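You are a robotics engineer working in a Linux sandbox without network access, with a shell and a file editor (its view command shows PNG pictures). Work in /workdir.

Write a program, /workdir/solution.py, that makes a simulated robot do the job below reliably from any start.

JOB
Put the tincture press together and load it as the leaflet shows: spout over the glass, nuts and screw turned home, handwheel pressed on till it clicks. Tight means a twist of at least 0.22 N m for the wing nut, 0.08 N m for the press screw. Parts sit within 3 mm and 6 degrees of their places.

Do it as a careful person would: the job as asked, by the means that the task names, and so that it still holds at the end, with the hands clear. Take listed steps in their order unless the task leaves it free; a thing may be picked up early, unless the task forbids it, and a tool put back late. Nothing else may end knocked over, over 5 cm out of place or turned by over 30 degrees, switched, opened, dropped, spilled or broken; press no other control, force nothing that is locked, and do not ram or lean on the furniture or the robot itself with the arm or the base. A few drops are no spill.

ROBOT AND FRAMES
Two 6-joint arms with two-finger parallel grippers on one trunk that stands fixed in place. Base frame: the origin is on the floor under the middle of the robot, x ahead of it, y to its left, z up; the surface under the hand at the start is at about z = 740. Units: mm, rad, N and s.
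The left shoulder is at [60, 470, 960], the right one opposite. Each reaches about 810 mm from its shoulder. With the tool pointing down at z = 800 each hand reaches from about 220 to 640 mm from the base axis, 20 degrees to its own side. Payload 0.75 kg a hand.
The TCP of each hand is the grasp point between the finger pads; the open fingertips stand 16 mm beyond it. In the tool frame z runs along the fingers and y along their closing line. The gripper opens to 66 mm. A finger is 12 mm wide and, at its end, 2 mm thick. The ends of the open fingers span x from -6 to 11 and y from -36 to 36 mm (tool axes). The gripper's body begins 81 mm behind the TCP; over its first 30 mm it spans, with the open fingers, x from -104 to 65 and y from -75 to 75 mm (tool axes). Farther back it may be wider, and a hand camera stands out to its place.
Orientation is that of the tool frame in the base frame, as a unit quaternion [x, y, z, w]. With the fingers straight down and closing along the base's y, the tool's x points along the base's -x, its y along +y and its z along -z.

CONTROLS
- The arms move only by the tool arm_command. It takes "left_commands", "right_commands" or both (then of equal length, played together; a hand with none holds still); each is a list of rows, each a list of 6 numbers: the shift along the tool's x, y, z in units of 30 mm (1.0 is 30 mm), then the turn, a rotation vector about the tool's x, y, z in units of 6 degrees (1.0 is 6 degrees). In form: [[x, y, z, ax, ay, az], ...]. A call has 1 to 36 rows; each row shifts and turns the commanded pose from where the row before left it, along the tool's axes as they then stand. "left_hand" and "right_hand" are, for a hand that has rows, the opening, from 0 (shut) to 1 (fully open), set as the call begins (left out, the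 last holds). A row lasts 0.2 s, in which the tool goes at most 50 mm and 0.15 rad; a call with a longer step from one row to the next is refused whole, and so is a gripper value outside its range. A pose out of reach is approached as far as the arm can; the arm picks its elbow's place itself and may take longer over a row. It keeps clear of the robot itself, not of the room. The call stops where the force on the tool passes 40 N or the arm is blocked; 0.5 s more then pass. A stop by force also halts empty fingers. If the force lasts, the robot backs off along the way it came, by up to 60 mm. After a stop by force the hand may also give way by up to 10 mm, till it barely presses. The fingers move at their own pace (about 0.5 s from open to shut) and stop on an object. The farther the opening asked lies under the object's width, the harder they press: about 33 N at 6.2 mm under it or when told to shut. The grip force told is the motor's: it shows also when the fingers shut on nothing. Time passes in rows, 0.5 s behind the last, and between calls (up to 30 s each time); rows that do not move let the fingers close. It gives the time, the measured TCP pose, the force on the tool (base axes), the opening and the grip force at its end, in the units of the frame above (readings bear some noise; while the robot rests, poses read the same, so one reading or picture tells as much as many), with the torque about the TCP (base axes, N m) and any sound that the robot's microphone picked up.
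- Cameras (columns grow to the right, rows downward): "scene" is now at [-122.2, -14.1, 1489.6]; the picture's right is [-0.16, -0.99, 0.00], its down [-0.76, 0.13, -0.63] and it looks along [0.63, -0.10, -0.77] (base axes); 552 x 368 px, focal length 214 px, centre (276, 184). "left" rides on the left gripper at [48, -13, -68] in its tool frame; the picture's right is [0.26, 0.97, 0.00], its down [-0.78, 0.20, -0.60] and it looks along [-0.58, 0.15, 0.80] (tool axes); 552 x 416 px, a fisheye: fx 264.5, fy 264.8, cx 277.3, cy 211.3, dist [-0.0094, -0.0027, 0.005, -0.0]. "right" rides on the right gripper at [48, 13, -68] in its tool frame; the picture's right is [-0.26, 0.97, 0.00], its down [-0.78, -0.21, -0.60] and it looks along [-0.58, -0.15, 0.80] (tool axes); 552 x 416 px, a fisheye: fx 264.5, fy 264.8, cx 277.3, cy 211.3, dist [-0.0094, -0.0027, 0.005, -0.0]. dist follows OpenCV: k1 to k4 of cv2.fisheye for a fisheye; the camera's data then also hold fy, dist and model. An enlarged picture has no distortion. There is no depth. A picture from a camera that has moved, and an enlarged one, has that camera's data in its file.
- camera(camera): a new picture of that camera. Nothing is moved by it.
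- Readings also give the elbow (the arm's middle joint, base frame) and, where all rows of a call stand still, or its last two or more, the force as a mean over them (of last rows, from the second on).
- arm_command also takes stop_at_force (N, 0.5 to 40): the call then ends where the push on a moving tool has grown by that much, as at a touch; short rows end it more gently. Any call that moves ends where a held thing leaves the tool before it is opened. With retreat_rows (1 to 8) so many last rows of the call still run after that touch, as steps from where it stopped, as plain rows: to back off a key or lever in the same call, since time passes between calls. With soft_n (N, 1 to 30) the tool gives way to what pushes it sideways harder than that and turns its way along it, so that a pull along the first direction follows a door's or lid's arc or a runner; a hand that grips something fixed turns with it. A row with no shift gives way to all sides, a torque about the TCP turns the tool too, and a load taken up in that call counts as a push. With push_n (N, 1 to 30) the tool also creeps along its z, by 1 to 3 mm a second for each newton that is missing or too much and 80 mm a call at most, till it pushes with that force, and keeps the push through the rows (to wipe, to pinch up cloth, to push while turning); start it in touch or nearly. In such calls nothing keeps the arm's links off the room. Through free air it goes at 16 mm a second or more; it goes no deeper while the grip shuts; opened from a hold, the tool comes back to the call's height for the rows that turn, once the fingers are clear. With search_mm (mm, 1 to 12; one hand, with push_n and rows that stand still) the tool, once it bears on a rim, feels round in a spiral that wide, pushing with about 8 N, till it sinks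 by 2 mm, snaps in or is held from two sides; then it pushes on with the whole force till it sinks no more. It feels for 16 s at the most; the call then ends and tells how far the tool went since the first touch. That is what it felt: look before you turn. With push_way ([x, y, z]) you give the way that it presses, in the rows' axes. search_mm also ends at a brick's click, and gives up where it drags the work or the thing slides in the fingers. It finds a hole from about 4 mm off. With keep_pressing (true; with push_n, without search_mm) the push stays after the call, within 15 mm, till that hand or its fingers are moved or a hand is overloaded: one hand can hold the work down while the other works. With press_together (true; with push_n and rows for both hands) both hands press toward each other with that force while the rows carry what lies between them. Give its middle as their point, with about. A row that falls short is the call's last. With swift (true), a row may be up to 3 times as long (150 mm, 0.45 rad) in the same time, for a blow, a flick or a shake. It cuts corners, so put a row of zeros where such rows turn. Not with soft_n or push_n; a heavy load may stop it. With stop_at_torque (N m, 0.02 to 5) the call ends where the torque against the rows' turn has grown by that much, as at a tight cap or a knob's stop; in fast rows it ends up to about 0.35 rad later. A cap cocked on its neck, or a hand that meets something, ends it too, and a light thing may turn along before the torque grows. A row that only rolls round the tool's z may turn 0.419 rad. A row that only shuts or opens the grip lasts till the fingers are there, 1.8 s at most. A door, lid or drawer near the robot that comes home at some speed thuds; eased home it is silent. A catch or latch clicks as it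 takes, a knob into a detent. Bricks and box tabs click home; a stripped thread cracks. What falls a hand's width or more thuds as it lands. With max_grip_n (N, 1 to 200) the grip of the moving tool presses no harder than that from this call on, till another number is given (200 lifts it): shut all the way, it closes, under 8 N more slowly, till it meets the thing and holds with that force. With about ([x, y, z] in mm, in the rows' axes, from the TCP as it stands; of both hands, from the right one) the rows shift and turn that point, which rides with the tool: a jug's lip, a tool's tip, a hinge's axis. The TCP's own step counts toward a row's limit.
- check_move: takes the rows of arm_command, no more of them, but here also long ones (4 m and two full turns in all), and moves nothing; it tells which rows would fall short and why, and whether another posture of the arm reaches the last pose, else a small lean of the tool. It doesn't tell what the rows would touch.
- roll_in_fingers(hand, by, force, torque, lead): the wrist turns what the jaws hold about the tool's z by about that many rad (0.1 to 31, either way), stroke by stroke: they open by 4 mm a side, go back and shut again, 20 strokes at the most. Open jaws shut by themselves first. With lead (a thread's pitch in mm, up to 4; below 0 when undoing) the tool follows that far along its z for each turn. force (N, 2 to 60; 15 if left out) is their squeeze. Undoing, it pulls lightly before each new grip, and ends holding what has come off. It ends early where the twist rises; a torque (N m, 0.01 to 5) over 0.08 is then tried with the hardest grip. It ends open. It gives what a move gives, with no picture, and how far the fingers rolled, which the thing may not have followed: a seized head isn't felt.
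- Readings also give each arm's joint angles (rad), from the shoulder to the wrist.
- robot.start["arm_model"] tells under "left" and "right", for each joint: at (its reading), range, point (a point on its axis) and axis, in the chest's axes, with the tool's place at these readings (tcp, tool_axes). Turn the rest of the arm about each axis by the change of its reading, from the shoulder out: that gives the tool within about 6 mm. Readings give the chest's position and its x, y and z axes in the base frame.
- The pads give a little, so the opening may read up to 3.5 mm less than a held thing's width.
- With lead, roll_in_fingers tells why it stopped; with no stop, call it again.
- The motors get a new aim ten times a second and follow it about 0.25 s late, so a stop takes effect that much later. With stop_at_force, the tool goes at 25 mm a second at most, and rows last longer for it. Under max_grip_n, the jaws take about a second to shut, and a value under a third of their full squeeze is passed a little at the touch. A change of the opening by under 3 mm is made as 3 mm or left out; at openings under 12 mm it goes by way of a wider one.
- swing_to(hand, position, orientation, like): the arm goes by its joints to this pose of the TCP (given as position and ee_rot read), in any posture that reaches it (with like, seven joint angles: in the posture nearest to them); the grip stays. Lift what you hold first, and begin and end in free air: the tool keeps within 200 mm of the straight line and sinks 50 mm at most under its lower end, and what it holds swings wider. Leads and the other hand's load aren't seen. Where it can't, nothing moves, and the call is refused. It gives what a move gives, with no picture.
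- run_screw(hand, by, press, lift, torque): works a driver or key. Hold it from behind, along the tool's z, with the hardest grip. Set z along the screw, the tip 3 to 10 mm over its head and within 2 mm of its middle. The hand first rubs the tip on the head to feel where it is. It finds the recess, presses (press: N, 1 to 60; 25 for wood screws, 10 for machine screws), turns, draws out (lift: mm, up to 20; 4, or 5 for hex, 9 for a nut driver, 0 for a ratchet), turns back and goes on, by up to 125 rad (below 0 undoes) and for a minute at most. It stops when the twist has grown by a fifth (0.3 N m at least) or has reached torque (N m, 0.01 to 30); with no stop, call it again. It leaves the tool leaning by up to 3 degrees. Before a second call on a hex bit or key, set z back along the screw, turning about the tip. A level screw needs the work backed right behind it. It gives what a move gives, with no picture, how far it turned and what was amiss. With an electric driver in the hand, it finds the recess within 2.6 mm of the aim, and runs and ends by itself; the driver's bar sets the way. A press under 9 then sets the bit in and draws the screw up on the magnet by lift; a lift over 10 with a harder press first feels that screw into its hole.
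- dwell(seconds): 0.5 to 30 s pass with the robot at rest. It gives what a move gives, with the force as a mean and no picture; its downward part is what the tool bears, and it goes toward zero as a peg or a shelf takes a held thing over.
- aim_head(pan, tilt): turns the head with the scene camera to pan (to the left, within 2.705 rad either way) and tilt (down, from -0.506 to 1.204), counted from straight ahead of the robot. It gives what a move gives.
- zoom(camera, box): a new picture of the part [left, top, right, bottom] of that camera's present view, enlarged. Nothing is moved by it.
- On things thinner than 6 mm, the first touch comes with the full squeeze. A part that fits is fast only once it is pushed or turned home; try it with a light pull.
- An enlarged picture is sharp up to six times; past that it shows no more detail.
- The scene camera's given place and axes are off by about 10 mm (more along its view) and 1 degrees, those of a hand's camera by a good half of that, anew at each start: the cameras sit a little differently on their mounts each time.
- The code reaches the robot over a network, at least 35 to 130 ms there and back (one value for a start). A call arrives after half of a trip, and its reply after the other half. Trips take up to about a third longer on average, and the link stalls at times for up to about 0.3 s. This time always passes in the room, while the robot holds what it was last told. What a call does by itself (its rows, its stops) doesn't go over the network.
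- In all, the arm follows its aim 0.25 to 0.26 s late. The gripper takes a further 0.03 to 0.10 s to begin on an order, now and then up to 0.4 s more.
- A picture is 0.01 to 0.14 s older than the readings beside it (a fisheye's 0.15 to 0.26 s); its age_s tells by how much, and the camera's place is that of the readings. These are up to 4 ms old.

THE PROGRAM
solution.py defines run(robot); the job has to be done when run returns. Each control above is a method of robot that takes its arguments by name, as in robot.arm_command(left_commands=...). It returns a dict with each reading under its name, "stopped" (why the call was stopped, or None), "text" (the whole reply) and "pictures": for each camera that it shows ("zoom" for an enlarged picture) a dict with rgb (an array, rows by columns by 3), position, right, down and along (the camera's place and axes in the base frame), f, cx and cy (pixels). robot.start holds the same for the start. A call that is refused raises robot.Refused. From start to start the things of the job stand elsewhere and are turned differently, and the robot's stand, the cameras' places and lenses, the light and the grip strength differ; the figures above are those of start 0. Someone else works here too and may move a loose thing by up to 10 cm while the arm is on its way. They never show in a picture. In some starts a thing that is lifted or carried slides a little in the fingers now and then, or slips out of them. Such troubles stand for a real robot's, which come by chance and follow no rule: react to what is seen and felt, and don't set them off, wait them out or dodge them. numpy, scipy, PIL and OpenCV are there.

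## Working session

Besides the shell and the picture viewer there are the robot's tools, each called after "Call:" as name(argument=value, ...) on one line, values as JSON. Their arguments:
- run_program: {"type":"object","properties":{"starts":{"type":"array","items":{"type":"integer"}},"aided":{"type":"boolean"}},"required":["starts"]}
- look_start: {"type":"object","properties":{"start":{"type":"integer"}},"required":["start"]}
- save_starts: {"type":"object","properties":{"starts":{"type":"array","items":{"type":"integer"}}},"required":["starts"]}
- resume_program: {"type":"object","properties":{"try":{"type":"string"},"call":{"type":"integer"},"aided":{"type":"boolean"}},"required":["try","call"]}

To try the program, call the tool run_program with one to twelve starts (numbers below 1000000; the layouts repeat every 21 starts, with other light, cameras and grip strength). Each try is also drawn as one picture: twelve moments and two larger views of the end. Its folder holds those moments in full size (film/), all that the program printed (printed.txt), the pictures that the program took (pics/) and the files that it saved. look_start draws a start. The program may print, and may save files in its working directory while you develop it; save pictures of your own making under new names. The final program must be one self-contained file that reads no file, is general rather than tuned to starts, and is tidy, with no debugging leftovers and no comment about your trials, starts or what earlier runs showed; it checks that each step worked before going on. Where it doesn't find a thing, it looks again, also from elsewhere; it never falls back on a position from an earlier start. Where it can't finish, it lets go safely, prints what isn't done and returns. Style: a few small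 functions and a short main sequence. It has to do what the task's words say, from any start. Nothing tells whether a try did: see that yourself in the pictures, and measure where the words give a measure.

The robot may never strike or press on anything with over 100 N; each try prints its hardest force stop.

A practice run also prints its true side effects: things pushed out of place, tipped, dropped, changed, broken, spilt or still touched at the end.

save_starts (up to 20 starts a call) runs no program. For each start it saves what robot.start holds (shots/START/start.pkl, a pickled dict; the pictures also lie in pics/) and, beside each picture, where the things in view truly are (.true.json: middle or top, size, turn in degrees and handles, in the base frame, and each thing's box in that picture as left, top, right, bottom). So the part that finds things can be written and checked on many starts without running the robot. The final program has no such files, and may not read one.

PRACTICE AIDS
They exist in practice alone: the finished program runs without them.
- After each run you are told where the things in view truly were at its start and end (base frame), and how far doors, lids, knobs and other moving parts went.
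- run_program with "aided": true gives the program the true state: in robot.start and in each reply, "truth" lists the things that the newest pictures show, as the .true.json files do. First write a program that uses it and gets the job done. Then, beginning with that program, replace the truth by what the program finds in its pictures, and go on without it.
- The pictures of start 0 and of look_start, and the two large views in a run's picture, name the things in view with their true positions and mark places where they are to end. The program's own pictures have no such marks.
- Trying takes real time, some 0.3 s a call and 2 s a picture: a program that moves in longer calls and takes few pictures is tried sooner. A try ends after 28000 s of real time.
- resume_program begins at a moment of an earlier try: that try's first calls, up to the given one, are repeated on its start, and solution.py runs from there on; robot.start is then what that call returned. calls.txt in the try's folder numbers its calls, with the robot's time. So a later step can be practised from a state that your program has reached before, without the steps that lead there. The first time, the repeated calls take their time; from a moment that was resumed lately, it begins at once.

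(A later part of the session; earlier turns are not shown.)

```bash
cd /workdir; cat src/3_camera.py src/4_shapes.py
```

```text
# ---------------------------------------------------------------- cameras

class Lens:
    """The projection of one picture, fisheye or not, and the camera's pose as the robot gives it."""

    def __init__(self, picture):
        self.focal = np.array([picture["f"], picture.get("fy", picture["f"])])
        self.centre = np.array([picture["cx"], picture["cy"]]) - 0.5
        self.size = np.array(picture["rgb"].shape[1::-1])
        self.bulge = picture["dist"] if picture.get("model") == "fisheye" else None
        axes = Rotation.from_matrix(np.transpose([picture[k] for k in ("right", "down", "along")]))
        self.given = twist(np.r_[picture["position"], axes.as_rotvec()])

    def project(self, X):
        if self.bulge is None:
            return self.centre + self.focal * X[..., :2] / np.maximum(X[..., 2:], 1e-3)
        off = np.hypot(X[..., :1], X[..., 1:2]) + 1e-9
        angle = np.minimum(np.arctan2(off, X[..., 2:]), 1.6)
        return self.centre + self.focal * X[..., :2] * angle * np.polyval([*self.bulge[::-1], 1], angle**2) / off

    def shows(self, pixels, margin=3):
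        return np.all((pixels >= margin) & (pixels < self.size - 1 - margin), -1)


# ---------------------------------------------------------------- shapes

def circle(r, z, x=0, y=0, n=48):
    return np.c_[x + r * np.cos(around(n)), y + r * np.sin(around(n)), np.full(n, z)]


def rectangle(x0, x1, y0, y1, z):
    return np.array([(x0, y0, z), (x1, y0, z), (x1, y1, z), (x0, y1, z)], float)


def prism(outline, other_z):
    return np.vstack([outline, outline * [1, 1, 0] + [0, 0, other_z]])


def cylinder(r, z0, z1, x=0, y=0):
    return prism(circle(r, z0, x, y, 20), z1)


def upright(r, z0, z1):
    return r, (0, 0, z0), (0, 0, z1)


def edge(corners, closed=True, far_side=False):
    """Rows of point, direction and a flag for edges that only show where they face away from the eye."""
    corners = np.array(corners, float)
    corners = np.vstack([corners, corners[:1]]) if closed else corners
    marks = np.r_[0, np.cumsum(norm(np.diff(corners, axis=0), axis=1))]
    count = int(2.6 * np.sqrt(marks[-1])) + 1
    wanted = (np.arange(count) + 0.5) / count * marks[-1]
    points = resample(corners, marks, wanted)
    along = resample(corners, marks, wanted + 0.01) - points
    return np.c_[points, along / norm(along, axis=1)[:, None], np.full(count, far_side)]


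class Solid:
    """A convex body, with a convex hollow if it has one."""

    def __init__(self, corners, hollow=None):
        self.corners, self.hollow = np.array(corners, float), None if hollow is None else Solid(hollow)
        self.faces = np.unique(ConvexHull(self.corners).equations.round(4), axis=0)

    def span(self, points, eye, grow):
        """The stretch of each line from a point (0) to the eye (1) that lies inside."""
        room = grow - self.faces[:, 3] - points @ self.faces[:, :3].T
        rate = (eye - points) @ self.faces[:, :3].T + 1e-9
        return (np.where(rate < 0, room / rate, 0).max(1).clip(0, None),
                np.where(rate > 0, room / rate, 1).min(1).clip(None, 1))

    def hides(self, points, eye, grow=-0.4):
        enter, leave = self.span(points, eye, grow)
        if self.hollow is None:
            return enter < leave
        first, last = self.hollow.span(points, eye, -grow)
        return (enter < leave) & ((first > enter) | (last < leave))


def tube(outer, inner, z0, z1, y=0):
    return Solid(cylinder(outer, z0, z1, 0, y), cylinder(inner + 0.2, z0 - 1, z1 + 1, 0, y))


@dataclass(eq=False)
class Grasp:
    tool: np.ndarray    # the tool's pose in the part's frame
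    width: float
    opening: float
    firm: bool = True   # fit to mount the part with, not just to shift it on the table
    squeeze: float = 200
    risk: float = 0     # a cost for holding the part so


def grasps(y, z, yaws, floor, width, opening, tilts=(0, 0.2, 0.4, 0.6, 0.8), frame=np.eye(4), **kind):
    """Grasps at a point y from the axis, turned round the axis and tilted, with the fingertips above a floor."""
    yaw, tilt = mesh(yaws, np.unique(np.r_[tilts, np.negative(tilts)]))
    depth = np.minimum((z - floor - 6 * abs(np.sin(tilt))) / np.cos(tilt), 12)
    tools = frame @ pose(z=z, yaw=yaw) @ pose(y=y, pitch=PI + tilt) @ pose(x=-3.5, z=depth - FINGERTIP)
    return [Grasp(tool, width, opening, **kind) for tool in tools]


@dataclass(eq=False)
class Shape:
    """What a part looks like and how it is held. Its origin is the middle of its underside."""
    name: str
    colour: str
    face: float                                     # the height over the table at which that colour shows
    solids: list
    edges: list
    rounds: list = field(default_factory=list)      # the radius and the two ends of each cylinder
    grasps: list = field(default_factory=list)
    turns: int = 0                                  # its symmetry about z; 0 for a round part
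    spin: float = 0                                 # how far it may have turned about z unnoticed
    rests: tuple = (np.eye(4),)                     # the poses that it can lie in
    leans: tuple = ()                               # others that it can be let go in
    support: float = 0.55                           # the share of its edges that a good picture shows

    def __post_init__(self):
        self.edges = np.vstack(self.edges)
        self.corners = np.vstack([solid.corners for solid in self.solids])
        self.cloud = np.vstack([self.corners, self.edges[:, :3]])
        self.height = self.corners[:, 2].max()
        self.radius = norm(self.corners[:, :2], axis=1).max()

    def middle(self, T):
        """The upright frame at the middle of the shape at T."""
        return pose(*place(T, np.array([[0, 0, self.height / 2]]))[0], heading(T))

    def yaws(self, step):
        """The turns about z that look different."""
        return np.arange(0, 2 * PI / self.turns - 1e-6, step) if self.turns else np.zeros(1)

    def outline(self, eye):
        """The points and directions of the edges that an eye in the shape's frame sees."""
        rows = [self.edges]
        for r, *ends in self.rounds:
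            axis = unit(np.subtract(*ends))
            side = np.cross(axis, eye - ends[0])
            share = min(r / norm(side), 1)
            for sign in (-1, 1):
                rows.append(edge(ends + r * (sign * np.sqrt(1 - share**2) * unit(side)
                                             + share * unit(np.cross(side, axis))), False))
        rows = np.vstack(rows)
        faces_eye = np.sum((eye - rows[:, :3]) * np.cross(rows[:, 3:6], [0, 0, 1]), 1) > 0
        rows = rows[~(faces_eye & (rows[:, 6] > 0))]
        rows = rows[~self.hides(rows[:, :3], eye)]
        return rows[:, :3], rows[:, 3:6]

    def hides(self, points, eye, grow=-0.4):
        return np.any([solid.hides(points, eye, grow) for solid in self.solids], 0) & (self.colour != "clear")


def rim_edges(outer, inner, z0, z1, y):
    return [edge(circle(outer, z0, 0, y)), edge(circle(outer, z1, 0, y), far_side=True),
            edge(circle(inner, z0, 0, y)), edge(circle(inner, z1, 0, y)[::-1], far_side=True)]


AXIS_Y, GLASS_Y, POSTS = 26.8, -57.6, (-75, 75)
BLOCK = rectangle(-93.8, 93.8, -30, 83.4, 53.9)
WING = np.array([(8.5, 0, 2.1), (12, 0, 4.2), (20, 0, 12), (20, 0, 21), (14, 0, 22), (7, 0, 11)])
WINGS = [WING * [side, 1, 1] for side in (-1, 1)]
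LYING, TIPPED = (pose(z=8.5 * np.cos(dip), roll=PI / 2 + dip) @ pose(z=-11) for dip in (0, 0.55))
ROLLED = LYING @ pose(yaw=[0, -0.31, 0.31])     # a lying nut rolls on its hub until a wing meets the table
SPOKE = np.array([(11, -6, 19), (23, -8, 19), (29, -4.5, 19), (29, 4.5, 19), (23, 8, 19), (11, 6, 19)], float)
SPOKES = place(pose(yaw=around(4)), SPOKE)
HEXAGON = place(pose(yaw=PI / 6), circle(12.7, 102, n=6))
ANY_WAY = around(24)

BASE = Shape(
    "base", "blue", 54, turns=1, support=0.45,
    solids=[Solid(prism(BLOCK, 6)), Solid(prism(rectangle(-100, 100, -86, 86, 6), 0))]
    + [Solid(cylinder(r, 55, top, x, AXIS_Y)) for x in POSTS for r, top in ((7, 175), (4, 209))]
    + [tube(55.3, 50.5, 55, 59, y=AXIS_Y), tube(25.5, 21.7, 7, 10.5, y=GLASS_Y)],
    edges=[edge(BLOCK), edge(BLOCK * [1, 1, 0] + [0, 0, 8.5]), edge(rectangle(-100, 100, -86, 86, 6))]
    + [edge([corner, corner * [1, 1, 0] + [0, 0, 8]], False) for corner in BLOCK]
    + rim_edges(55.3, 50.5, 55.5, 59.3, AXIS_Y) + rim_edges(25.5, 21.8, 7.4, 10.8, GLASS_Y)
    + [edge(circle(r, z, x, AXIS_Y)) for x in POSTS for r, z in ((7, 55), (7, 175), (3, 209))],
    rounds=[(r, (x, AXIS_Y, z0), (x, AXIS_Y, z1)) for x in POSTS for r, z0, z1 in ((7, 55, 175), (4, 175, 207))],
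    grasps=[grasp for x in POSTS for grasp in grasps(0, 135, ANY_WAY, 60, 14, 60, (0.5, 0.65, 0.8), frame=pose(x, AXIS_Y))])
GLASS = Shape(
    "glass", "clear", 26,
    solids=[Solid(cylinder(21, 0, 44))],
    edges=[edge(circle(r, z)) for r, z in ((21, 44), (17.7, 44), (21, 0.5))]
    + [edge(circle(21, z)[::-1], far_side=True) for z in (38.4, 40.6)], rounds=[upright(21, 2, 42)],
    grasps=grasps(0, 33, ANY_WAY, 23, 42, 62))
PAN = Shape(
    "pan", "bright", 10, turns=1, spin=0.08,
    solids=[Solid(cylinder(50, 0, 3)), tube(50, 46.2, 3, 18), Solid(cylinder(3.7, 3, 13)),
            Solid(place(pose(0, -50, 8.8, roll=PI / 2), cylinder(2.7, 0, 36)))],
    edges=[edge(circle(50, 18)), edge(circle(46.2, 18)), edge(circle(2.6, 13)),
           edge(place(pose(0, -45.9, 8.8, roll=PI / 2), circle(2.5, 0)))],
    rounds=[(2.7, (0, -52, 8.8), (0, -79, 8.8))],
    grasps=grasps(48, 13, ANY_WAY[np.cos(ANY_WAY) > -0.85], 6.5, 4, 24)
    + grasps(-48, 13, ANY_WAY[np.cos(ANY_WAY) < 0.85], 6.5, 4, 24))
DISC = Shape(
    "disc", "bright", 10,
    solids=[tube(29, 4.2, 0, 10)],
    edges=[edge(circle(29, 8.8)), edge(circle(29, 0)), edge(circle(4.4, 10))],
    grasps=grasps(0, 7, ANY_WAY, 2, 58, 66))
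SLEEVE = Shape(
    "sleeve", "bright", 65,
    solids=[tube(33, 29.5, 0, 65)],
    edges=[edge(circle(33, 65)), edge(circle(29.5, 63.8))], rounds=[upright(33, 2, 63)],
    grasps=[grasp for y in (-31.3, 31.3) for grasp in grasps(y, 57, ANY_WAY, 45, 3.5, 22, (0, 0.25, 0.5))])
BUNDLE = Shape(
    "bundle", "herb", 36, support=0.45,
    solids=[Solid(cylinder(26, 0, 40))],
    edges=[edge(circle(24.5, 40))], rounds=[upright(26.5, 8, 32)],
    grasps=grasps(0, 32, ANY_WAY, 24, 53, 66, squeeze=5))
PLATE = Shape(
    "plate", "dark", 10,
    solids=[Solid(cylinder(29, 0, 7.7)), Solid(cylinder(12, 7, 34))],
    edges=[edge(circle(29, 7.7)), edge(circle(29, 0.3)), edge(circle(12, 34)), edge(circle(9, 34))],
    rounds=[upright(12, 8, 33)],
    grasps=grasps(0, 27, ANY_WAY, 17, 24, 46))
BAR = Shape(
    "crossbar", "green", 16, turns=2, spin=0.05,
    solids=[Solid(prism(rectangle(-92, 92, -15, 15, 16), 0)), Solid(cylinder(12, 16, 22))],
    edges=[edge(rectangle(-92, 92, -15, 15, 16)), edge(rectangle(-92, 92, -15, 15, 0)),
           edge(circle(12, 22)), edge(circle(7.3, 22)), edge(circle(12, 16))]
    + [edge(circle(r, z, x)) for x in POSTS for r, z in ((5.5, 16), (4.5, 15))],
    grasps=grasps(0, 10, around(2), 3, 30, 54))
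FRAME = Shape(
    "base with crossbar", "blue", 54, support=0.45, rounds=BASE.rounds,
    solids=BASE.solids + [Solid(solid.corners + [0, AXIS_Y, 175]) for solid in BAR.solids],
    edges=[BASE.edges[abs(BASE.edges[:, 2] - 57.5) > 2.2], BAR.edges + [0, AXIS_Y, 175, 0, 0, 0, 0]])
NUT = Shape(
    "wing nut", "bright", 9, turns=2, spin=0.18, support=0.45, rests=(np.eye(4), LYING, TIPPED),
    leans=(*ROLLED[1:], *(pose(z=8.5 * abs(np.sin(roll)), roll=roll) for roll in (-0.55, -0.4, -0.2, 0.2, 0.4, 0.55))),
    solids=[Solid(cylinder(8.5, 0, 11))] + [Solid(np.vstack([w + [0, 1.75, 0], w - [0, 1.75, 0]])) for w in WINGS],
    edges=[edge(circle(r, z)) for r in (8.5, 5.1) for z in (0, 11.1)]
    + [edge(w[k:k + 2] + [0, y, 0], False) for w in WINGS for y in (-1.75, 1.75) for k in range(5)],
    rounds=[upright(8.45, 0, 11)],
    grasps=grasps(0, 16, around(2) + PI / 2, 7, 40, 56, (0, 0.2, 0.4, 0.6))
    + grasps(0, 7, around(2), 1.5, 17, 40, (0, 0.4, 0.7), firm=False)
    + grasps(0, 8.5, around(2), 2, 13, 36, (0, 0.3, 0.55, 0.8), inv(LYING) @ pose(y=5.5), firm=False)
    + [grasp for rest in (*ROLLED, TIPPED) for grasp in grasps(
        0, 8.5, around(2) + PI / 2, 0, 40, 54, (0.2, 0.45, 0.65, 0.85), inv(rest) @ pose(y=-5), firm=False, squeeze=6)])
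SCREW = Shape(
    "press screw", "bright", 110, turns=2, spin=0.2,
    solids=[Solid(prism(HEXAGON, 86)), Solid(prism(rectangle(-4, 4, -4, 4, 110), 102)),
            Solid(cylinder(5.8, 40.5, 86)), Solid(cylinder(4.5, 0, 41))],
    edges=[edge(HEXAGON), edge(HEXAGON - [0, 0, 16]), edge(rectangle(-4, 4, -4, 4, 109)),
           edge(rectangle(-4, 4, -4, 4, 102)), edge(circle(5.8, 40.5)), edge(circle(4.5, 3))]
    + [edge([corner, corner - [0, 0, 16]], False) for corner in HEXAGON],
    rounds=[upright(5.8, 41, 85), upright(4.5, 4, 40)],
    grasps=grasps(0, 96, around(6) + PI / 2, 87, 22, 44))
for end_on in SCREW.grasps:
    end_on.risk = 12 * (end_on.tool[2, 0] > 0.3)    # the camera then looks along the screw and cannot tell its lean
WHEEL = Shape(
    "handwheel", "red", 18, turns=4, spin=0.12,
    solids=[Solid(cylinder(11, 0, 20))] + [Solid(prism(spoke, 9)) for spoke in SPOKES],
    edges=[edge(circle(10, 20)), edge(circle(11, 0))]
    + [edge(spoke - [0, 0, 1], False, True) for spoke in SPOKES] + [edge(spoke - [0, 0, 10], False) for spoke in SPOKES],
    grasps=grasps(0, 14, around(4), 7, 58, 66))
HOLDER = Shape(
    "holder", "pine", 40, turns=4, spin=0.08,
    solids=[Solid(prism(rectangle(-30, 30, -30, 30, 40), 0))],
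    edges=[edge(rectangle(-30, 30, -30, 30, 40)), edge(rectangle(-30, 30, -30, 30, 0))]
    + [edge([corner, corner - [0, 0, 40]], False) for corner in rectangle(-30, 30, -30, 30, 40)])

FINGER = np.array([(x, y, z) for z, xs, ys in ((15.7, (-0.7, 9.5), (0, 1.5)), (-41, (-22, 26), (4, 22)),
                                               (-48, (-26, 30), (4, 28)), (-71, (-20, 24), (5, 29)))
                   for x in xs for y in ys], float)
FINGERS = [Solid(FINGER * [1, side, 1]) for side in (-1, 1)]
FINGER_LINE = np.array([(-12.7, 2.7, -18.3), (-0.7, 0, 15.7), (9.5, 0, 15.4), (9.5, 1.2, 15.4), (19.1, 12, -23.3)])
OPEN_FINGERS = Shape(
    "fingers", "dark", 0, solids=[Solid(cylinder(1, 0, 1))],
    edges=[edge((FINGER_LINE[k:k + 2] + [0, WIDEST / 2, 0]) * [1, side, 1], False) for k in (0, 1, 3) for side in (-1, 1)])
```

```bash
cd /workdir; cat src/5_vision.py src/6_room.py
```

```text
# ---------------------------------------------------------------- seeing

class View(Lens):
    """One picture from a hand camera."""

    def __init__(self, arm, picture):
        super().__init__(picture)
        self.arm, self.read, self.gap = arm, arm.read, arm.gap
        self.in_tool = inv(arm.forward(self.read)) @ self.given
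        self.pixels = picture["rgb"]

    @property
    def rgb(self):
        return np.float32(self.pixels) / 255

    def pose_for(self, offsets, mount_error):
        return self.arm.forward(self.read + offsets) @ twist(mount_error) @ self.in_tool

    @property
    def pose(self):
        return self.pose_for(self.arm.offsets, self.arm.mount_error)

    @property
    def tool(self):
        return self.pose @ inv(self.arm.camera)

    def outline(self, shape, T, others=()):
        """Visible edge points of a shape at T, in its own frame, with their pixels and normals."""
        to_camera = inv(self.pose) @ T
        eye = inv(to_camera)[:3, 3]
        points, along = shape.outline(eye)
        seen = self.arm.clear(self, place(to_camera, points), self.gap) | (shape is OPEN_FINGERS)
        for other, at in others:
            to_other = inv(at) @ T
            seen &= ~other.hides(place(to_other, points), place(to_other, eye[None])[0], 0.2)
        points, along = points[seen], along[seen]
        pixels = self.project(place(to_camera, points))
        run = self.project(place(to_camera, points + 0.1 * along)) - pixels
        return points, pixels, run[:, ::-1] * [1, -1] / (norm(run, axis=1)[:, None] + 1e-9)

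    def scale(self, T):
        return self.focal[0] / norm(T[:3, 3] - self.pose[:3, 3])

    @lru_cache(3)
    def smooth(self, size):
        return cv2.GaussianBlur(np.sqrt(self.rgb + 0.01), (0, 0), 0.7 * size)

    @lru_cache(1)
    def edge_strengths(self):
        """For eight directions, how strong an edge lies at each pixel."""
        dx, dy = (cv2.Scharr(self.smooth(1), cv2.CV_32F, *d) / 32 for d in ((1, 0), (0, 1)))
        xx, xy, yy = (np.einsum("ijk,ijk->ij", a, b) for a, b in ((dx, dx), (dx, dy), (dy, dy)))
        strength = 255 * np.clip(np.sqrt(xx + yy) * 20 - 0.2, 0, 1)
        return [np.uint8(strength * ((c * c * xx + 2 * c * s * xy + s * s * yy) / (xx + yy + 1e-9)) ** 4)
                for c, s in np.float32(circle(1, 0, n=16)[:8, :2])]

    @lru_cache(6)
    def edge_maps(self, spread):
        """The same within `spread` pixels."""
        near = (cv2.dilate(strength, np.ones((spread | 1, spread | 1))) for strength in self.edge_strengths())
        return np.array([np.pad(cv2.GaussianBlur(image, (0, 0), spread / 2)[1:-1, 1:-1], 1) for image in near])

    def edge_merit(self, shape, T, moves, blur, others):
        """For each of the poses T @ moves, how much of the shape's outline the picture shows."""
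        points, _, normals = (a[::2] for a in self.outline(shape, T, others))
        maps = self.edge_maps(2 ** int(np.log2(np.clip(blur * self.scale(T), 1, 32)) + 0.5))
        pixels = self.project(place(inv(self.pose) @ T @ moves, points))
        u, v = np.moveaxis(np.clip(pixels + 0.5, 0, self.size - 1).astype(int), -1, 0)
        direction = np.round(np.arctan2(normals[:, 1], normals[:, 0]) * 8 / PI).astype(int) % 8
        return maps[direction, v, u].sum(1, dtype=float)

    def nearest_edges(self, pixels, normals, window):
        """The distance along each normal to the likeliest edge within the window, and whether there is one."""
        size = 2 ** int(np.log2(max(window / 3, 1)))
        offs = np.arange(-window - size, window + size + 0.01, size / 2)
        across = normals[:, None, ::-1] * [1, -1]
        line = pixels[:, None] + offs[:, None] * normals[:, None]
        colours = sum(sample(self.smooth(size), line + k * size * across) for k in (-1.5, 0, 1.5)) / 3
        slope = norm(gaussian_filter1d(colours, 1.0, axis=1, order=1, mode="nearest"), axis=2) * 1.15
        before, peak, after = slope[:, :-2], slope[:, 1:-1], slope[:, 2:]
        merit = ((peak >= before) & (peak > after)) * np.minimum(peak, 0.06) * np.exp(-1.4 * (offs[1:-1] / window) ** 2)
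        best = np.arange(len(pixels)), merit.argmax(1)
        shift = (before[best] - after[best]) / (before[best] - 2 * peak[best] + after[best] - 1e-9)
        return offs[1:-1][best[1]] + size / 4 * np.clip(shift, -1, 1), (merit[best] > 0) & (peak[best] > 0.011)


def sample(image, pixels):
    return cv2.remap(image, pixels.astype(np.float32), None, cv2.INTER_LINEAR, borderMode=cv2.BORDER_REPLICATE)


def search(view, shape, T, modes, others):
    """The mix of the modes (rows of small moves) that best lays the shape on the picture's edges."""
    trials = np.vstack([np.zeros(len(modes)), RANDOM.normal(size=(4000, len(modes)))])
    for blur in np.geomspace(max(abs(modes[:3, :3]).max() / 2.5, 1), 0.6, 7):
        moves = twist(trials @ modes)
        merit = view.edge_merit(shape, T @ moves[0], inv(moves[0]) @ moves, blur, others)
        best = trials[np.argsort(-merit * np.exp(-0.005 * np.sum(trials**2, 1)))[:30]]
        scatter = RANDOM.multivariate_normal(np.zeros(len(modes)), 0.3 * np.cov(best.T), 1200)
        trials = np.vstack([best, np.tile(best, (40, 1)) + scatter])
    return best[0]


def refine(view, shape, T, modes, mix, others, windows):
    """Draw the outline onto the nearest edges, within ever smaller windows."""
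    for window in windows:
        points, pixels, normals = view.outline(shape, T @ twist(mix @ modes), others)
        if len(points) < 8:
            return T, 0.0
        reach = max(window * view.scale(T), 2)
        offs, found = view.nearest_edges(pixels, normals, reach)
        moved = view.project(place(inv(view.pose) @ T @ twist((mix + 1e-3 * np.eye(len(mix))) @ modes), points))
        rates = np.sum((moved - pixels) * normals, -1) / 1e-3
        weights = found / (1 + (offs / (0.4 * reach)) ** 2) ** 2 / (0.7 * reach) ** 2
        mix = mix + np.linalg.solve(np.eye(len(mix)) + rates * weights @ rates.T, rates @ (weights * offs) - mix)
    return T @ twist(mix @ modes), np.sum(found & (abs(offs) < 0.5 * reach)) / max(len(points), 25)


def fit(view, shape, T, doubt, others=(), axes=None, windows=(2, 1.5, 1, 0.6, 0.6)):
    """The pose of a shape that is expected within `doubt` of T, along and about the axes of a frame.

    Gives the pose and the share of the visible edges that were found there.
    """
    axes = inv(T) @ (shape.middle(T) if axes is None else axes)
    modes = np.vstack([untwist(axes @ twist(1e-3 * np.diag(doubt)) @ inv(axes)) / 1e-3, [0, 0, 0, 0, 0, shape.spin]])
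    mixes = np.zeros(len(modes)), search(view, shape, T, modes, others)
    return max((refine(view, shape, T, modes, mix, others, windows) for mix in mixes), key=lambda found: found[1])


def calibrate(arms, sightings, bases):
    """Find the joint offsets, camera mounts and base poses that explain where the cameras saw the base.

    A sighting is a view, the base's pose in its camera's frame and that pose's number in `bases`.
    """
    def misses(x):
        frames = pose(x[24::3], x[25::3], TABLE, x[26::3]) @ pose(0, AXIS_Y, 100)
        out = []
        for arm, values in zip(arms, x[:24].reshape(2, 12)):
            out.append(values / np.repeat([0.015, 0.04, 6, 0.006], 3))
            out.append((twist(values[6:]) @ arm.mount @ arm.fingers_seen)[:3, 3] / 0.3)
            own = [(v.read, v.in_tool @ seen @ pose(0, AXIS_Y, 100), n) for v, seen, n in sightings if v.arm is arm]
            if own:
                read, seen, number = map(np.array, zip(*own))
                found = arm.forward(read + values[:6]) @ twist(values[6:]) @ seen
                out.append((untwist(inv(frames[number]) @ found) / np.repeat([0.7, 0.0025], 3)).ravel())
        return np.concatenate(out)

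    start = np.concatenate([np.r_[arm.offsets, arm.mount_error] for arm in arms]
                           + [(*T[:2, 3], heading(T)) for T in bases])
    x = least_squares(misses, start, loss="soft_l1", f_scale=2, x_scale="jac", ftol=1e-5).x
    for arm, values in zip(arms, x[:24].reshape(2, 12)):
        arm.offsets, arm.mount_error = values[:6], values[6:]
    bases[:] = pose(x[24::3], x[25::3], TABLE, x[26::3])


# ---------------------------------------------------------------- room to move

CELL, MAP_CORNER, MAP_SIZE = 2.0, np.array([-60, -840]), np.array([420, 840])
MAP_X, MAP_Y = np.indices(MAP_SIZE) * CELL + MAP_CORNER[:, None, None]
MARGINS = np.array([0, 2, 4, 6, 10, 14, 20, 30])
CROWDING = np.array([np.inf, np.inf, 30, 16, 9, 5, 2.5, 1, 0])      # the cost of keeping just so many margins


def cells(points):
    index = np.clip((points[..., :2] - MAP_CORNER) / CELL + 0.5, 0, MAP_SIZE - 1).astype(np.int32)
    return index[..., 0], index[..., 1]


def footprint(points):
    hull = cv2.convexHull(np.ascontiguousarray(np.transpose(cells(points)[::-1])))
    return cv2.fillConvexPoly(np.zeros(MAP_SIZE, np.uint8), hull, 1) > 0


def covered(solid, T):
    cover = footprint(place(T, solid.corners))
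    return cover & ~footprint(place(T, solid.hollow.corners)) if solid.hollow and lean(T) < 0.3 else cover


def widen(image, radius):
    size = 2 * int(radius / CELL) + 1
    return cv2.dilate(image, cv2.getStructuringElement(cv2.MORPH_ELLIPSE, (size, size)))


def depth_inside(mask):
    return cv2.distanceTransform(np.uint8(mask), cv2.DIST_L2, 5) * CELL


def lattice(xs, ys, zs, spacing=11):
    """Points all over the two z faces of a box."""
    return np.transpose(mesh(*(np.linspace(a, b, int((b - a) / spacing) + 2) for a, b in (xs, ys)), zs))


FINGER_POINTS = np.vstack([lattice((-2 - 0.35 * back, 10 + 0.3 * back), (0, 2 + 0.33 * back), [FINGERTIP - back])
                           for back in (0, 8, 18, 30, 44, 60)])
HAND_POINTS = np.vstack([lattice((-38, 30), (-77, 77), (-75, -102)), lattice((42, 66), (-28, 28), (-73, -95)),
                         lattice((-116, -45), (-25, 25), (-100, -142)), lattice((-35, 35), (-35, 35), (-150, -220), 24)])
FOREARM_POINTS = np.vstack([circle(42, z, n=8) for z in range(60, 320, 25)])


class Terrain:
    """The heights of what stands on the table, and of what may stand beyond the stretch that the parts lie on."""

    def __init__(self, things, beyond):
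        from_shoulder = np.hypot(MAP_X - 60, abs(MAP_Y) - 470)
        height = TABLE + np.select([from_shoulder < 75, from_shoulder < 115, MAP_X < 180], [270, 110, 95], -4)
        height = height.astype(np.float32)
        for shape, T in things:
            for solid in shape.solids:
                cover = covered(solid, T)
                height[cover] = np.maximum(height[cover], place(T, solid.corners)[:, 2].max())
        self.levels = np.stack([widen(height, margin) for margin in MARGINS], -1).astype(np.int16)
        self.unknown = TABLE + np.select([beyond < 70, abs(MAP_Y) > 585, MAP_X > 260], [-8, 900, 275], -8)
        self.free = depth_inside((beyond < 20) & (height < TABLE))

    def crowding(self, arm, q, opening, load=np.zeros((0, 3)), drop=0):
        """For each set of joint angles, a cost that grows as the arm and its load come near to things."""
        costs, opening = [np.zeros(0)], np.broadcast_to(opening, len(q))
        for first in range(0, len(q), 300):
            some = slice(first, first + 300)
            tools, fingers = arm.forward(q[some]), FINGER_POINTS + opening[some, None, None] * [0, 0.5, 0]
            body = np.hstack([place(tools, HAND_POINTS), place(arm.elbow(q[some]), FOREARM_POINTS)]) - [0, 0, 6]
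            points = np.hstack([body, place(tools, fingers), place(tools, fingers * [1, -1, 1]), place(tools, load)])
            spots, z = cells(points), points[..., 2] - drop
            kept = np.all(z[..., None] > self.levels[spots] - 0.5, 1).sum(1)
            costs.append(CROWDING[kept] + 0.5 * np.sum(z < self.unknown[spots], 1))
        return np.concatenate(costs)

    def route(self, arm, goal, load=np.zeros((0, 3))):
        """Joint angles that lift the tool, swing it over what is in the way and lower it onto the goal."""
        ends, best = (arm.planned, goal), (np.inf, None)
        for level in np.arange(max(T[2, 3] for T in ends), TABLE + 480, 20):
            up, down = (arm.inverse(pose(z=np.linspace(0, level - T[2, 3], 12)) @ T) for T in ends)
            up, down = arm.within_limits(up, arm.plan), arm.within_limits(down, down[0])
            across = np.linspace(up[-1], down[-1], int(abs(up[-1] - down[-1]).max() / 0.04) + 2)
            cost = (min(self.crowding(arm, across, arm.gap, load, 18).max(), 200) + 0.06 * (level - TABLE)
                    + 0.3 * min(self.crowding(arm, np.vstack([up[2:], down[2:]]), arm.gap, load).max(), 200))
            if cost < best[0]:
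                best = cost, np.vstack([up, across, down[::-1]])
            if best[0] < 0.06 * (level + 20 - TABLE):
                break
        return best[1]
```

```bash
cd /workdir; cat src/7_finding.py src/8_bench.py
```

```text
# ---------------------------------------------------------------- finding things by their colour

# Logarithms of redness, yellowness and brightness against the table's wood, and the spread of the last.
COLOURS = {"wood": (0, 0, 0, 0.5), "bright": (-0.24, -0.25, 0.85, 0.45), "clear": (-0.2, -0.18, 0.55, 0.7),
           "dark": (-0.21, -0.25, -0.95, 0.45), "herb": (-0.17, 0.02, 0.85, 0.4), "pine": (-0.06, 0.1, 0.6, 0.35),
           "blue": (-0.45, -0.45, 0.5, 0.5), "green": (-0.62, 0.03, 0.45, 0.5), "red": (0.72, -0.13, -0.25, 0.5)}
WORKTOP = (MAP_X > 170) & (MAP_X < 720) & (abs(MAP_Y) < 780)


def likeness(view, colours):
    """For each of the colours, how much each pixel looks like it."""
    tones = np.log(cv2.GaussianBlur(view.rgb, (0, 0), 0.7) + 0.03) @ np.float32([[1, 0, 0], [-1, 1, 1], [0, -1, 0]])
    tones -= np.percentile(tones[::4, ::4], 88, (0, 1))
    for _ in range(3):
        wood = np.exp(-100 * (tones[..., 0] ** 2 + tones[..., 1] ** 2))
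        tones -= np.tensordot(wood, tones) / wood.sum()
    tones[..., 2] -= cv2.blur(wood * tones[..., 2], (101, 101)) / (cv2.blur(wood, (101, 101)) + 0.01)
    for *middle, spread in map(COLOURS.get, colours):
        yield np.exp(-0.5 * (tones - middle) ** 2 @ np.array([0.07 + 0.2 * norm(middle[:2])] * 2 + [spread]) ** -2)


def unhidden(view, things):
    """The pixels that neither the fingers nor the known things cover."""
    mask = cv2.circle(np.zeros(view.size[::-1], np.float32), view.centre.astype(int).tolist(), 258, 1, -1)
    bodies = [place(view.tool @ pose(y=side * view.gap / 2), finger.corners) for side, finger in zip((-1, 1), FINGERS)]
    bodies = [(body[:, None] + body).reshape(-1, 3) / 2 for body in bodies]
    for body in bodies + [place(T, solid.corners) for shape, T in things for solid in shape.solids]:
        cv2.fillConvexPoly(mask, cv2.convexHull(view.project(place(inv(view.pose), body)).astype(np.int32)), 0)
    return cv2.erode(mask, np.ones((5, 5)))


def from_above(views, colour, height, things=()):
    """Maps, at a height over the table, of where the views show a colour and where they show wood."""
    total = np.zeros((*MAP_SIZE, 3), np.float32) + [0, 0.005, 0.05]
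    for view in views:
        X = place(inv(view.pose), np.dstack([MAP_X, MAP_Y, np.full(MAP_SIZE, TABLE + height)]))
        mask, pixels = unhidden(view, things), view.project(X)
        layers = np.dstack([*likeness(view, (colour, "wood")), mask]) * mask[..., None]
        total += sample(layers, pixels) * (view.shows(pixels) * (400 / norm(X, axis=2)) ** 4)[..., None]
    for known, T in things:
        total[widen(np.uint8(footprint(place(T, known.corners))), 5) > 0] = 0, 0.8, 1
    return np.float32(total[..., 0] / total[..., 2]), np.float32(total[..., 1] / total[..., 2])


def table_top(views):
    """A map of the distance inside the table's edge."""
    wood = cv2.morphologyEx(np.uint8(from_above(views, "wood", 0)[1] > 0.5), cv2.MORPH_OPEN, np.ones((9, 9)))
    patches = cv2.connectedComponents(wood)[1]
    largest = patches == np.bincount(patches[wood > 0]).argmax()
    top = footprint(np.c_[MAP_X[largest], MAP_Y[largest]])
    return depth_inside(top) - depth_inside(~top)


def herb_share(view, T):
    """How much of the bundle's top at T shows the colour of herbs."""
    points = np.vstack([circle(r, BUNDLE.height, n=r) for r in (8, 14, 19)])
    X = place(inv(view.pose) @ T, points)
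    greenness = np.log(view.smooth(2)) @ np.float32([-2, 4, -2])
    herb = sample(greenness, view.project(X)[None])[0] > np.percentile(greenness, 30) + 0.14
    seen = view.arm.clear(view, X, view.gap)
    return np.sum(seen & herb) / max(seen.sum(), 10)


def stencils(shape, T):
    """Filters for the shape's face less its border, and for the table round it."""
    T, reach = pose(*MAP_CORNER + 200) @ T, int((shape.radius + 28) / CELL)
    crop = lambda mask: np.float32(mask[100 - reach:101 + reach, 100 - reach:101 + reach])
    face = crop(np.any([covered(solid, T) for solid in shape.solids if place(T, solid.corners)[:, 2].max() > shape.face - 12], 0))
    whole = crop(np.any([footprint(place(T, solid.corners)) for solid in shape.solids], 0))
    border, ring = widen(face, 10) - widen(face, 2), widen(whole, 26) - widen(whole, 8)
    face *= 1 + 3 * widen(1 - face, 8)
    return face / face.sum() - border / border.sum(), ring / ring.sum()


def guesses(views, shape, things, odds=WORKTOP, count=1):
    """The likeliest poses of a shape on the table. A search for several also heeds whatever is not wood."""
    colour, wood = from_above(views, shape.colour, shape.face, things)
    colour += 0.2 * (count > 1) * (1 - wood)
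    turned = np.concatenate([pose(yaw=(around(16) if lean(rest) else shape.yaws(10 / shape.radius))) @ rest for rest in shape.rests])
    merits, which = np.zeros(MAP_SIZE), np.zeros(MAP_SIZE, int)
    for k, (face, ring) in enumerate(stencils(shape, T) for T in turned):
        merit = cv2.filter2D(colour, -1, face) * cv2.filter2D(wood, -1, ring) * odds
        merits, which = np.maximum(merits, merit), np.where(merit > merits, k, which)
    for _ in range(count):
        best = np.unravel_index(merits.argmax(), MAP_SIZE)
        if merits[best] > 0.03:
            yield pose(MAP_X[best], MAP_Y[best], TABLE) @ turned[which[best]]
        merits *= np.hypot(MAP_X - MAP_X[best], MAP_Y - MAP_Y[best]) > shape.radius + 10


def rivals(shape, T):
    """The poses that a rough look cannot tell from T."""
    if shape is NUT and T[2, 3] < TABLE + 20:
        return np.concatenate([pose(*NUT.middle(T)[:2, 3], TABLE, around(12)) @ rest for rest in NUT.rests])
    return T @ pose(yaw=shape.yaws(PI / 8)) if shape in (NUT, SCREW) else [T]


# ---------------------------------------------------------------- the bench

@dataclass(eq=False)
class Part:
    shape: Shape
    seat: np.ndarray = None     # its place in the base's frame
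    entry: float = 0            # how far above the seat it first meets what takes it
    drop: float = 0             # how far above the seat the fingers must let it go
    pitch: float = 0            # of its thread
    twist: float = 0            # at which it is tight, in N m
    pose: np.ndarray = None     # where in the room it was last
    lost: bool = True           # not known to lie there any more
    mounted: bool = False
    not_at: list = field(default_factory=list)      # where it has been looked for in vain

    @property
    def corners(self):
        return place(self.pose, self.shape.corners)

    @property
    def seats(self):
        """The seat, turned in each of the ways that the part may go onto it."""
        return self.seat @ pose(yaw=around(24 if self.pitch else self.shape.turns or 24))


class Bench:
    """The arms and all that is known about the table."""

    def __init__(self, robot):
        self.arms = [Arm(robot, name) for name in ("left", "right")]
        self.base, self.holder = Part(BASE), Part(HOLDER)
        self.parts = [Part(GLASS, pose(0, GLASS_Y, 8), 3), Part(PAN, pose(0, AXIS_Y, 56), 4),
                      Part(DISC, pose(0, AXIS_Y, 60), 10), Part(SLEEVE, pose(0, AXIS_Y, 60), 10),
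                      Part(BUNDLE, pose(0, AXIS_Y, 70), 55, 42), Part(PLATE, pose(0, AXIS_Y, 110), 15),
                      Part(BAR, pose(0, AXIS_Y, 175), 34),
                      *(Part(NUT, pose(x, AXIS_Y, 191), 18, 8, 1.25, 0.22) for x in POSTS),
                      Part(SCREW, pose(0, AXIS_Y, 138), 59, 15, 3, 0.08), Part(WHEEL, pose(0, AXIS_Y, 240), 8, 3)]
        self.bar, self.screw, self.wheel = self.parts[6], self.parts[9], self.parts[10]
        self.everything = [self.base, self.holder] + self.parts
        self.beyond = np.full(MAP_SIZE, np.inf)     # the distance from the stretch of table that the parts lie on
        self.inside = np.zeros(MAP_SIZE)            # the distance inside the table's edge
        self.sightings, self.bases, self.hold = [], [], None
        self.holder_shift = np.zeros(2)

    def things(self, *without):
        return [(part.shape, part.pose) for part in self.everything if not part.lost and part not in without]

    def put(self, part, T):
        """Note where a part is; what is mounted on the base goes with the base."""
        for other in self.parts:
            if other.mounted and part is self.base:
                other.pose = T @ inv(part.pose) @ other.pose
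        part.pose, part.lost = T, False

    def terrain(self, *without):
        """A lost part is still steered clear of where it last was."""
        without += (self.hold.part,) if self.hold else ()
        return Terrain([(part.shape, part.pose) for part in self.everything
                        if part.pose is not None and part not in without], self.beyond)

    def mark_out(self):
        """Note the stretch of table that the things lie on, short of the leaflet behind."""
        corners = np.vstack([part.corners for part in self.everything if not part.lost])
        low, high = corners.min(0), corners.max(0)
        stretch = footprint(np.vstack([corners, rectangle(0, min(high[0], 520), low[1], high[1], 0)]))
        self.beyond = depth_inside(~stretch | (self.inside < 25))

    def shun(self):
        """Remember that something went wrong in the arms' present postures."""
        for arm in self.arms:
            arm.misses.append(arm.planned)

    def from_shoulders(self, points):
        return norm(points[..., None, :2] - [arm.shoulder[:2] for arm in self.arms], axis=-1)

    def travel(self, arm, goal):
        """Take the tool to a pose in free air; the other arm makes way first."""
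        for other in self.arms:
            if other is not arm:
                self.park(other)
        self.swing(arm, goal)

    def swing(self, arm, goal):
        load = self.hold.load if self.hold and self.hold.arm is arm else np.zeros((0, 3))
        arm.fly(arm.rows(self.terrain().route(arm, goal, load), 40))
        arm.learn(0.6)

    def park(self, arm):
        home = pose(285, -470 * arm.side, 1080, 0, PI)
        if norm(arm.tool[:3, 3] - home[:3, 3]) > 30:
            self.swing(arm, home)

    def vantages(self, arm, point, far, steep, count=3000):
        """Joint angles, with their costs, from which the camera sees a point from the given range of distances."""
        def draw(low, high):
            return RANDOM.uniform(low, high, count)

        cameras = (pose(*point, draw(-PI, PI), PI - steep * np.sqrt(draw(0, 1))) @ pose(z=-draw(*far), yaw=draw(-PI, PI))
                   @ pose(pitch=draw(-0.2, 0.2), roll=draw(-0.45, -0.05)))
        q = arm.inverse(cameras @ inv(arm.camera))
        q = q[arm.allows(q, 0.05)][:600]
        tools = arm.forward(q) if len(q) else np.zeros((0, 4, 4))
        return q, (self.terrain().crowding(arm, q, WIDEST, drop=15) + 20 * np.maximum(PI - lean(tools) - 0.9, 0)
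                   + arm.misgivings(tools))

    def go_over(self, point, far, steep, arms):
        """Bring one of the cameras to where it looks down on a point; gives its arm."""
        options = []
        for arm in arms:
            q, costs = self.vantages(arm, point, far, steep)
            if len(q):
                cameras = arm.forward(q) @ arm.camera
                costs += (norm(cameras[:, :3, 3] - point, axis=1) / 2 + norm(cameras[:, :2, 3] - point[:2], axis=1)
                          + 20 * abs(q - arm.joints).max(1) + 400 * cameras[:, 2, 2]) / 20
                options.append((costs.min(), arm, q[costs.argmin()]))
        cost, arm, q = min(options, key=lambda option: option[0], default=(np.inf, None, None))
        if not np.isfinite(cost):
            raise Setback("no camera can get a view there")
        self.travel(arm, arm.forward(q))
        return arm

    def survey_views(self):
        return [self.go_over(np.array([x, -arm.side * y, TABLE]), (340, 460), 0.6, [arm]).look()
                for arm in self.arms for x, y in ((300, 480), (520, 420), (560, 120), (300, 130))]

    def views_round(self, T):
        """Two wide views, from different sides, of the table under a pose."""
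        middle = np.r_[np.clip(T[:2, 3], (260, -600), (560, 600)), TABLE]
        return [self.go_over(middle + [0, y, 0], (320, 460), 0.7, self.arms).look() for y in (-70, 70)]

    def find_fingers(self, views):
        """Fix each camera's place on its hand by where it sees the open fingers."""
        for arm in self.arms:
            seen = [inv(view.pose) @ fit(view, OPEN_FINGERS, view.tool, [6, 4, 7, 0, 0, 0], axes=view.tool)[0]
                    for view in views if view.arm is arm]
            arm.fingers_seen = np.median(seen, 0)
            arm.mount_error[:3] = -(arm.mount @ arm.fingers_seen)[:3, 3]

    def sight_base(self, count):
        """Look at the base from postures that differ widely, and calibrate the arms on it."""
        views, bases = [], self.bases + [self.base.pose]
        for arm in self.arms:
            used = [view.read for view, _, _ in self.sightings if view.arm is arm] + [arm.read]
            q, costs = self.vantages(arm, self.base.pose[:3, 3] + [0, 0, 80], (260, 480), 1.0, 6000)
            far = norm(arm.forward(q)[:, :3, 3] - self.base.pose[:3, 3], axis=1)
            for _ in range(count):
                novelty = norm((q[:, None] - used) * [1, 1, 1, 1.5, 1.5, 0.5], axis=2).min(1)
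                used.append(q[np.argmax(novelty - far / 300 - costs / 5)])
                self.travel(arm, arm.forward(used[-1]))
                views.append(arm.look(BASE, self.base.pose))
        for doubt in (0.3,) if self.bases else (1.4, 1, 0.4):
            fits = [fit(view, BASE, bases[-1], doubt * np.array([18, 18, 12, 0.035, 0.035, 0.05]), self.things(self.base),
                        windows=(3, 3, 2, 1.5, 1, 1, 1)) for view in views]
            found = [(view, inv(view.pose) @ T, len(self.bases)) for view, (T, support) in zip(views, fits) if support > 0.65]
            note("sight", np.array([support for _, support in fits]) * 100)
            if len(found) < count:
                raise Setback("the base could not be measured")
            calibrate(self.arms, self.sightings + found, bases)
        self.sightings, self.bases = self.sightings + found, bases
        self.put(self.base, bases[-1])


def measure(bench, view, part, starts, doubt):
    """Fit a part to a view from each of the starting poses and note the best; gives how far the part has moved."""
    shape, whole, windows = part.shape, [part], (2, 1.5, 1, 0.6, 0.6)
    if part is bench.base:
        shape, whole = (FRAME, [part, bench.bar]) if bench.bar.mounted else (BASE, whole)
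        windows = (3, 2, 1.5, 1, 1)
    others = bench.things(*whole) + ([(bench.hold.shape, bench.hold.pose)] if bench.hold else [])
    fits = [fit(view, shape, T, [*doubt[:5], max(doubt[5], 0.2 * (lean(T) > 0.5))], others, windows=windows) for T in starts]
    twins = [at for other, at in others if other is shape]
    T, support = max(((T, support * all(norm((T - at)[:3, 3]) > 18 for at in twins)) for T, support in fits),
                     key=lambda found: found[1])
    if shape is BUNDLE:
        T = part.pose if part.mounted else T    # the sleeve hides its outline, and leaves it no other place
        support = herb_share(view, T)
    note("measure", part.shape.name, view.arm.name, "%.2f" % support, untwist(inv(part.pose) @ T) * DEG, np.sort([f[1] * 100 for f in fits])[::-1][1:6] if len(fits) > 1 else "")
    if shape is NUT and abs(lean(T) - PI / 2) < 0.27:
        T = min(NUT.middle(T) @ pose(z=-8.5) @ ROLLED, key=lambda rest: apart(rest, T))
    shift = apart(T, part.pose)
    needed = 0.62 if lean(T) > 0.5 else 0.55 if len(starts) > 1 else shape.support
    if support < (shape.support - 0.1 if shift < 4 and len(starts) == 1 else needed):
        part.lost = True
        raise Setback(f"the {part.shape.name} is not where it was")
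    bench.put(part, T)
    return shift


def locate(bench, arm, part, turned=False):
    """Measure a part's pose from where the hand is, also if it may have turned or tipped."""
    doubt = [4, 4, 3, 0.008, 0.008, 0.02] if part is bench.base else [6, 6, 4, 0.015, 0.015, 0]
    starts = rivals(part.shape, part.pose) if turned else [part.pose]
    return measure(bench, arm.look(part.shape, part.pose), part, starts, doubt)


def inspect(bench, part, guess):
    """Go and see whether a part lies at about the guessed pose."""
    bench.put(part, guess)
    try:
        arm = bench.go_over(part.shape.middle(guess)[:3, 3], (170 + part.shape.height, 450), 0.8, bench.arms)
        if part.mounted:
            locate(bench, arm, bench.base)
        view = arm.look(part.shape, part.pose)
        measure(bench, view, part, rivals(part.shape, part.pose), [7, 7, 3, 0.008, 0.008, 0.06 * (part.shape.turns > 0)])
        measure(bench, view, part, [part.pose], [2, 2, 2, 0.01, 0.01, 0])
    except Setback:
        part.lost = True
        bench.shun()
    return not part.lost


def odds_for(bench, part):
    """A map of how likely a lost part is to lie at each place."""
    odds = WORKTOP * np.where((bench.beyond < 120) & (bench.inside > 12), 1, 0.25)
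    for T in part.not_at:
        odds[np.hypot(MAP_X - T[0, 3], MAP_Y - T[1, 3]) < 25] *= 0.7
    return odds


def places_to_look(bench, part):
    """Where a lost part may be: at its last place, on a seat that it fell onto, near by, or anywhere on the table."""
    last = part.pose
    yield from [last] * (3 if part.mounted else 1)
    if part in bench.parts and not part.mounted and norm((bench.base.pose @ part.seat - last)[:2, 3]) < 15:
        part.mounted = True
        yield bench.base.pose @ pose(z=part.drop * (part.shape is not BUNDLE)) @ part.seat
    part.mounted = False
    if part is bench.screw:
        find(bench, bench.holder)
        yield bench.holder.pose @ pose(z=8)
        return
    yield from guesses(bench.views_round(last), part.shape, bench.things(part), odds_for(bench, part), 2)
    yield from guesses(bench.survey_views(), part.shape, bench.things(part), odds_for(bench, part), 4)


def find(bench, part):
    last = part.pose
    for guess in places_to_look(bench, part):
        if inspect(bench, part, guess):
            return part.not_at.clear()
        part.not_at.append(guess)
    part.pose = last
    raise Setback(f"the {part.shape.name} cannot be found")


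def find_lost(bench):
    for part in bench.everything:
        if part.lost:
            find(bench, part)


def survey(bench):
    """Look the table over, calibrate the arms on the base and find every part."""
    views = bench.survey_views()
    bench.find_fingers(views)
    clearest_first = [BASE, BAR, WHEEL, HOLDER, SCREW, PAN, SLEEVE, DISC, BUNDLE, PLATE, NUT, GLASS]
    for part in sorted(bench.everything, key=lambda part: clearest_first.index(part.shape)):
        if part is bench.screw:
            bench.put(part, bench.holder.pose @ pose(z=8))
            continue
        guess = next(guesses(views, part.shape, bench.things(part)), None)
        if guess is None:
            raise Setback(f"the {part.shape.name} is not in view")
        bench.put(part, guess)
        if part is bench.base:
            bench.sight_base(5)
    for part in sorted(bench.everything[1:], key=lambda part: -part.pose[1, 3]):
        inspect(bench, part, part.pose)
    bench.inside = table_top(views)
    bench.mark_out()
    with suppress(Setback):
        find_lost(bench)
        bench.mark_out()
```

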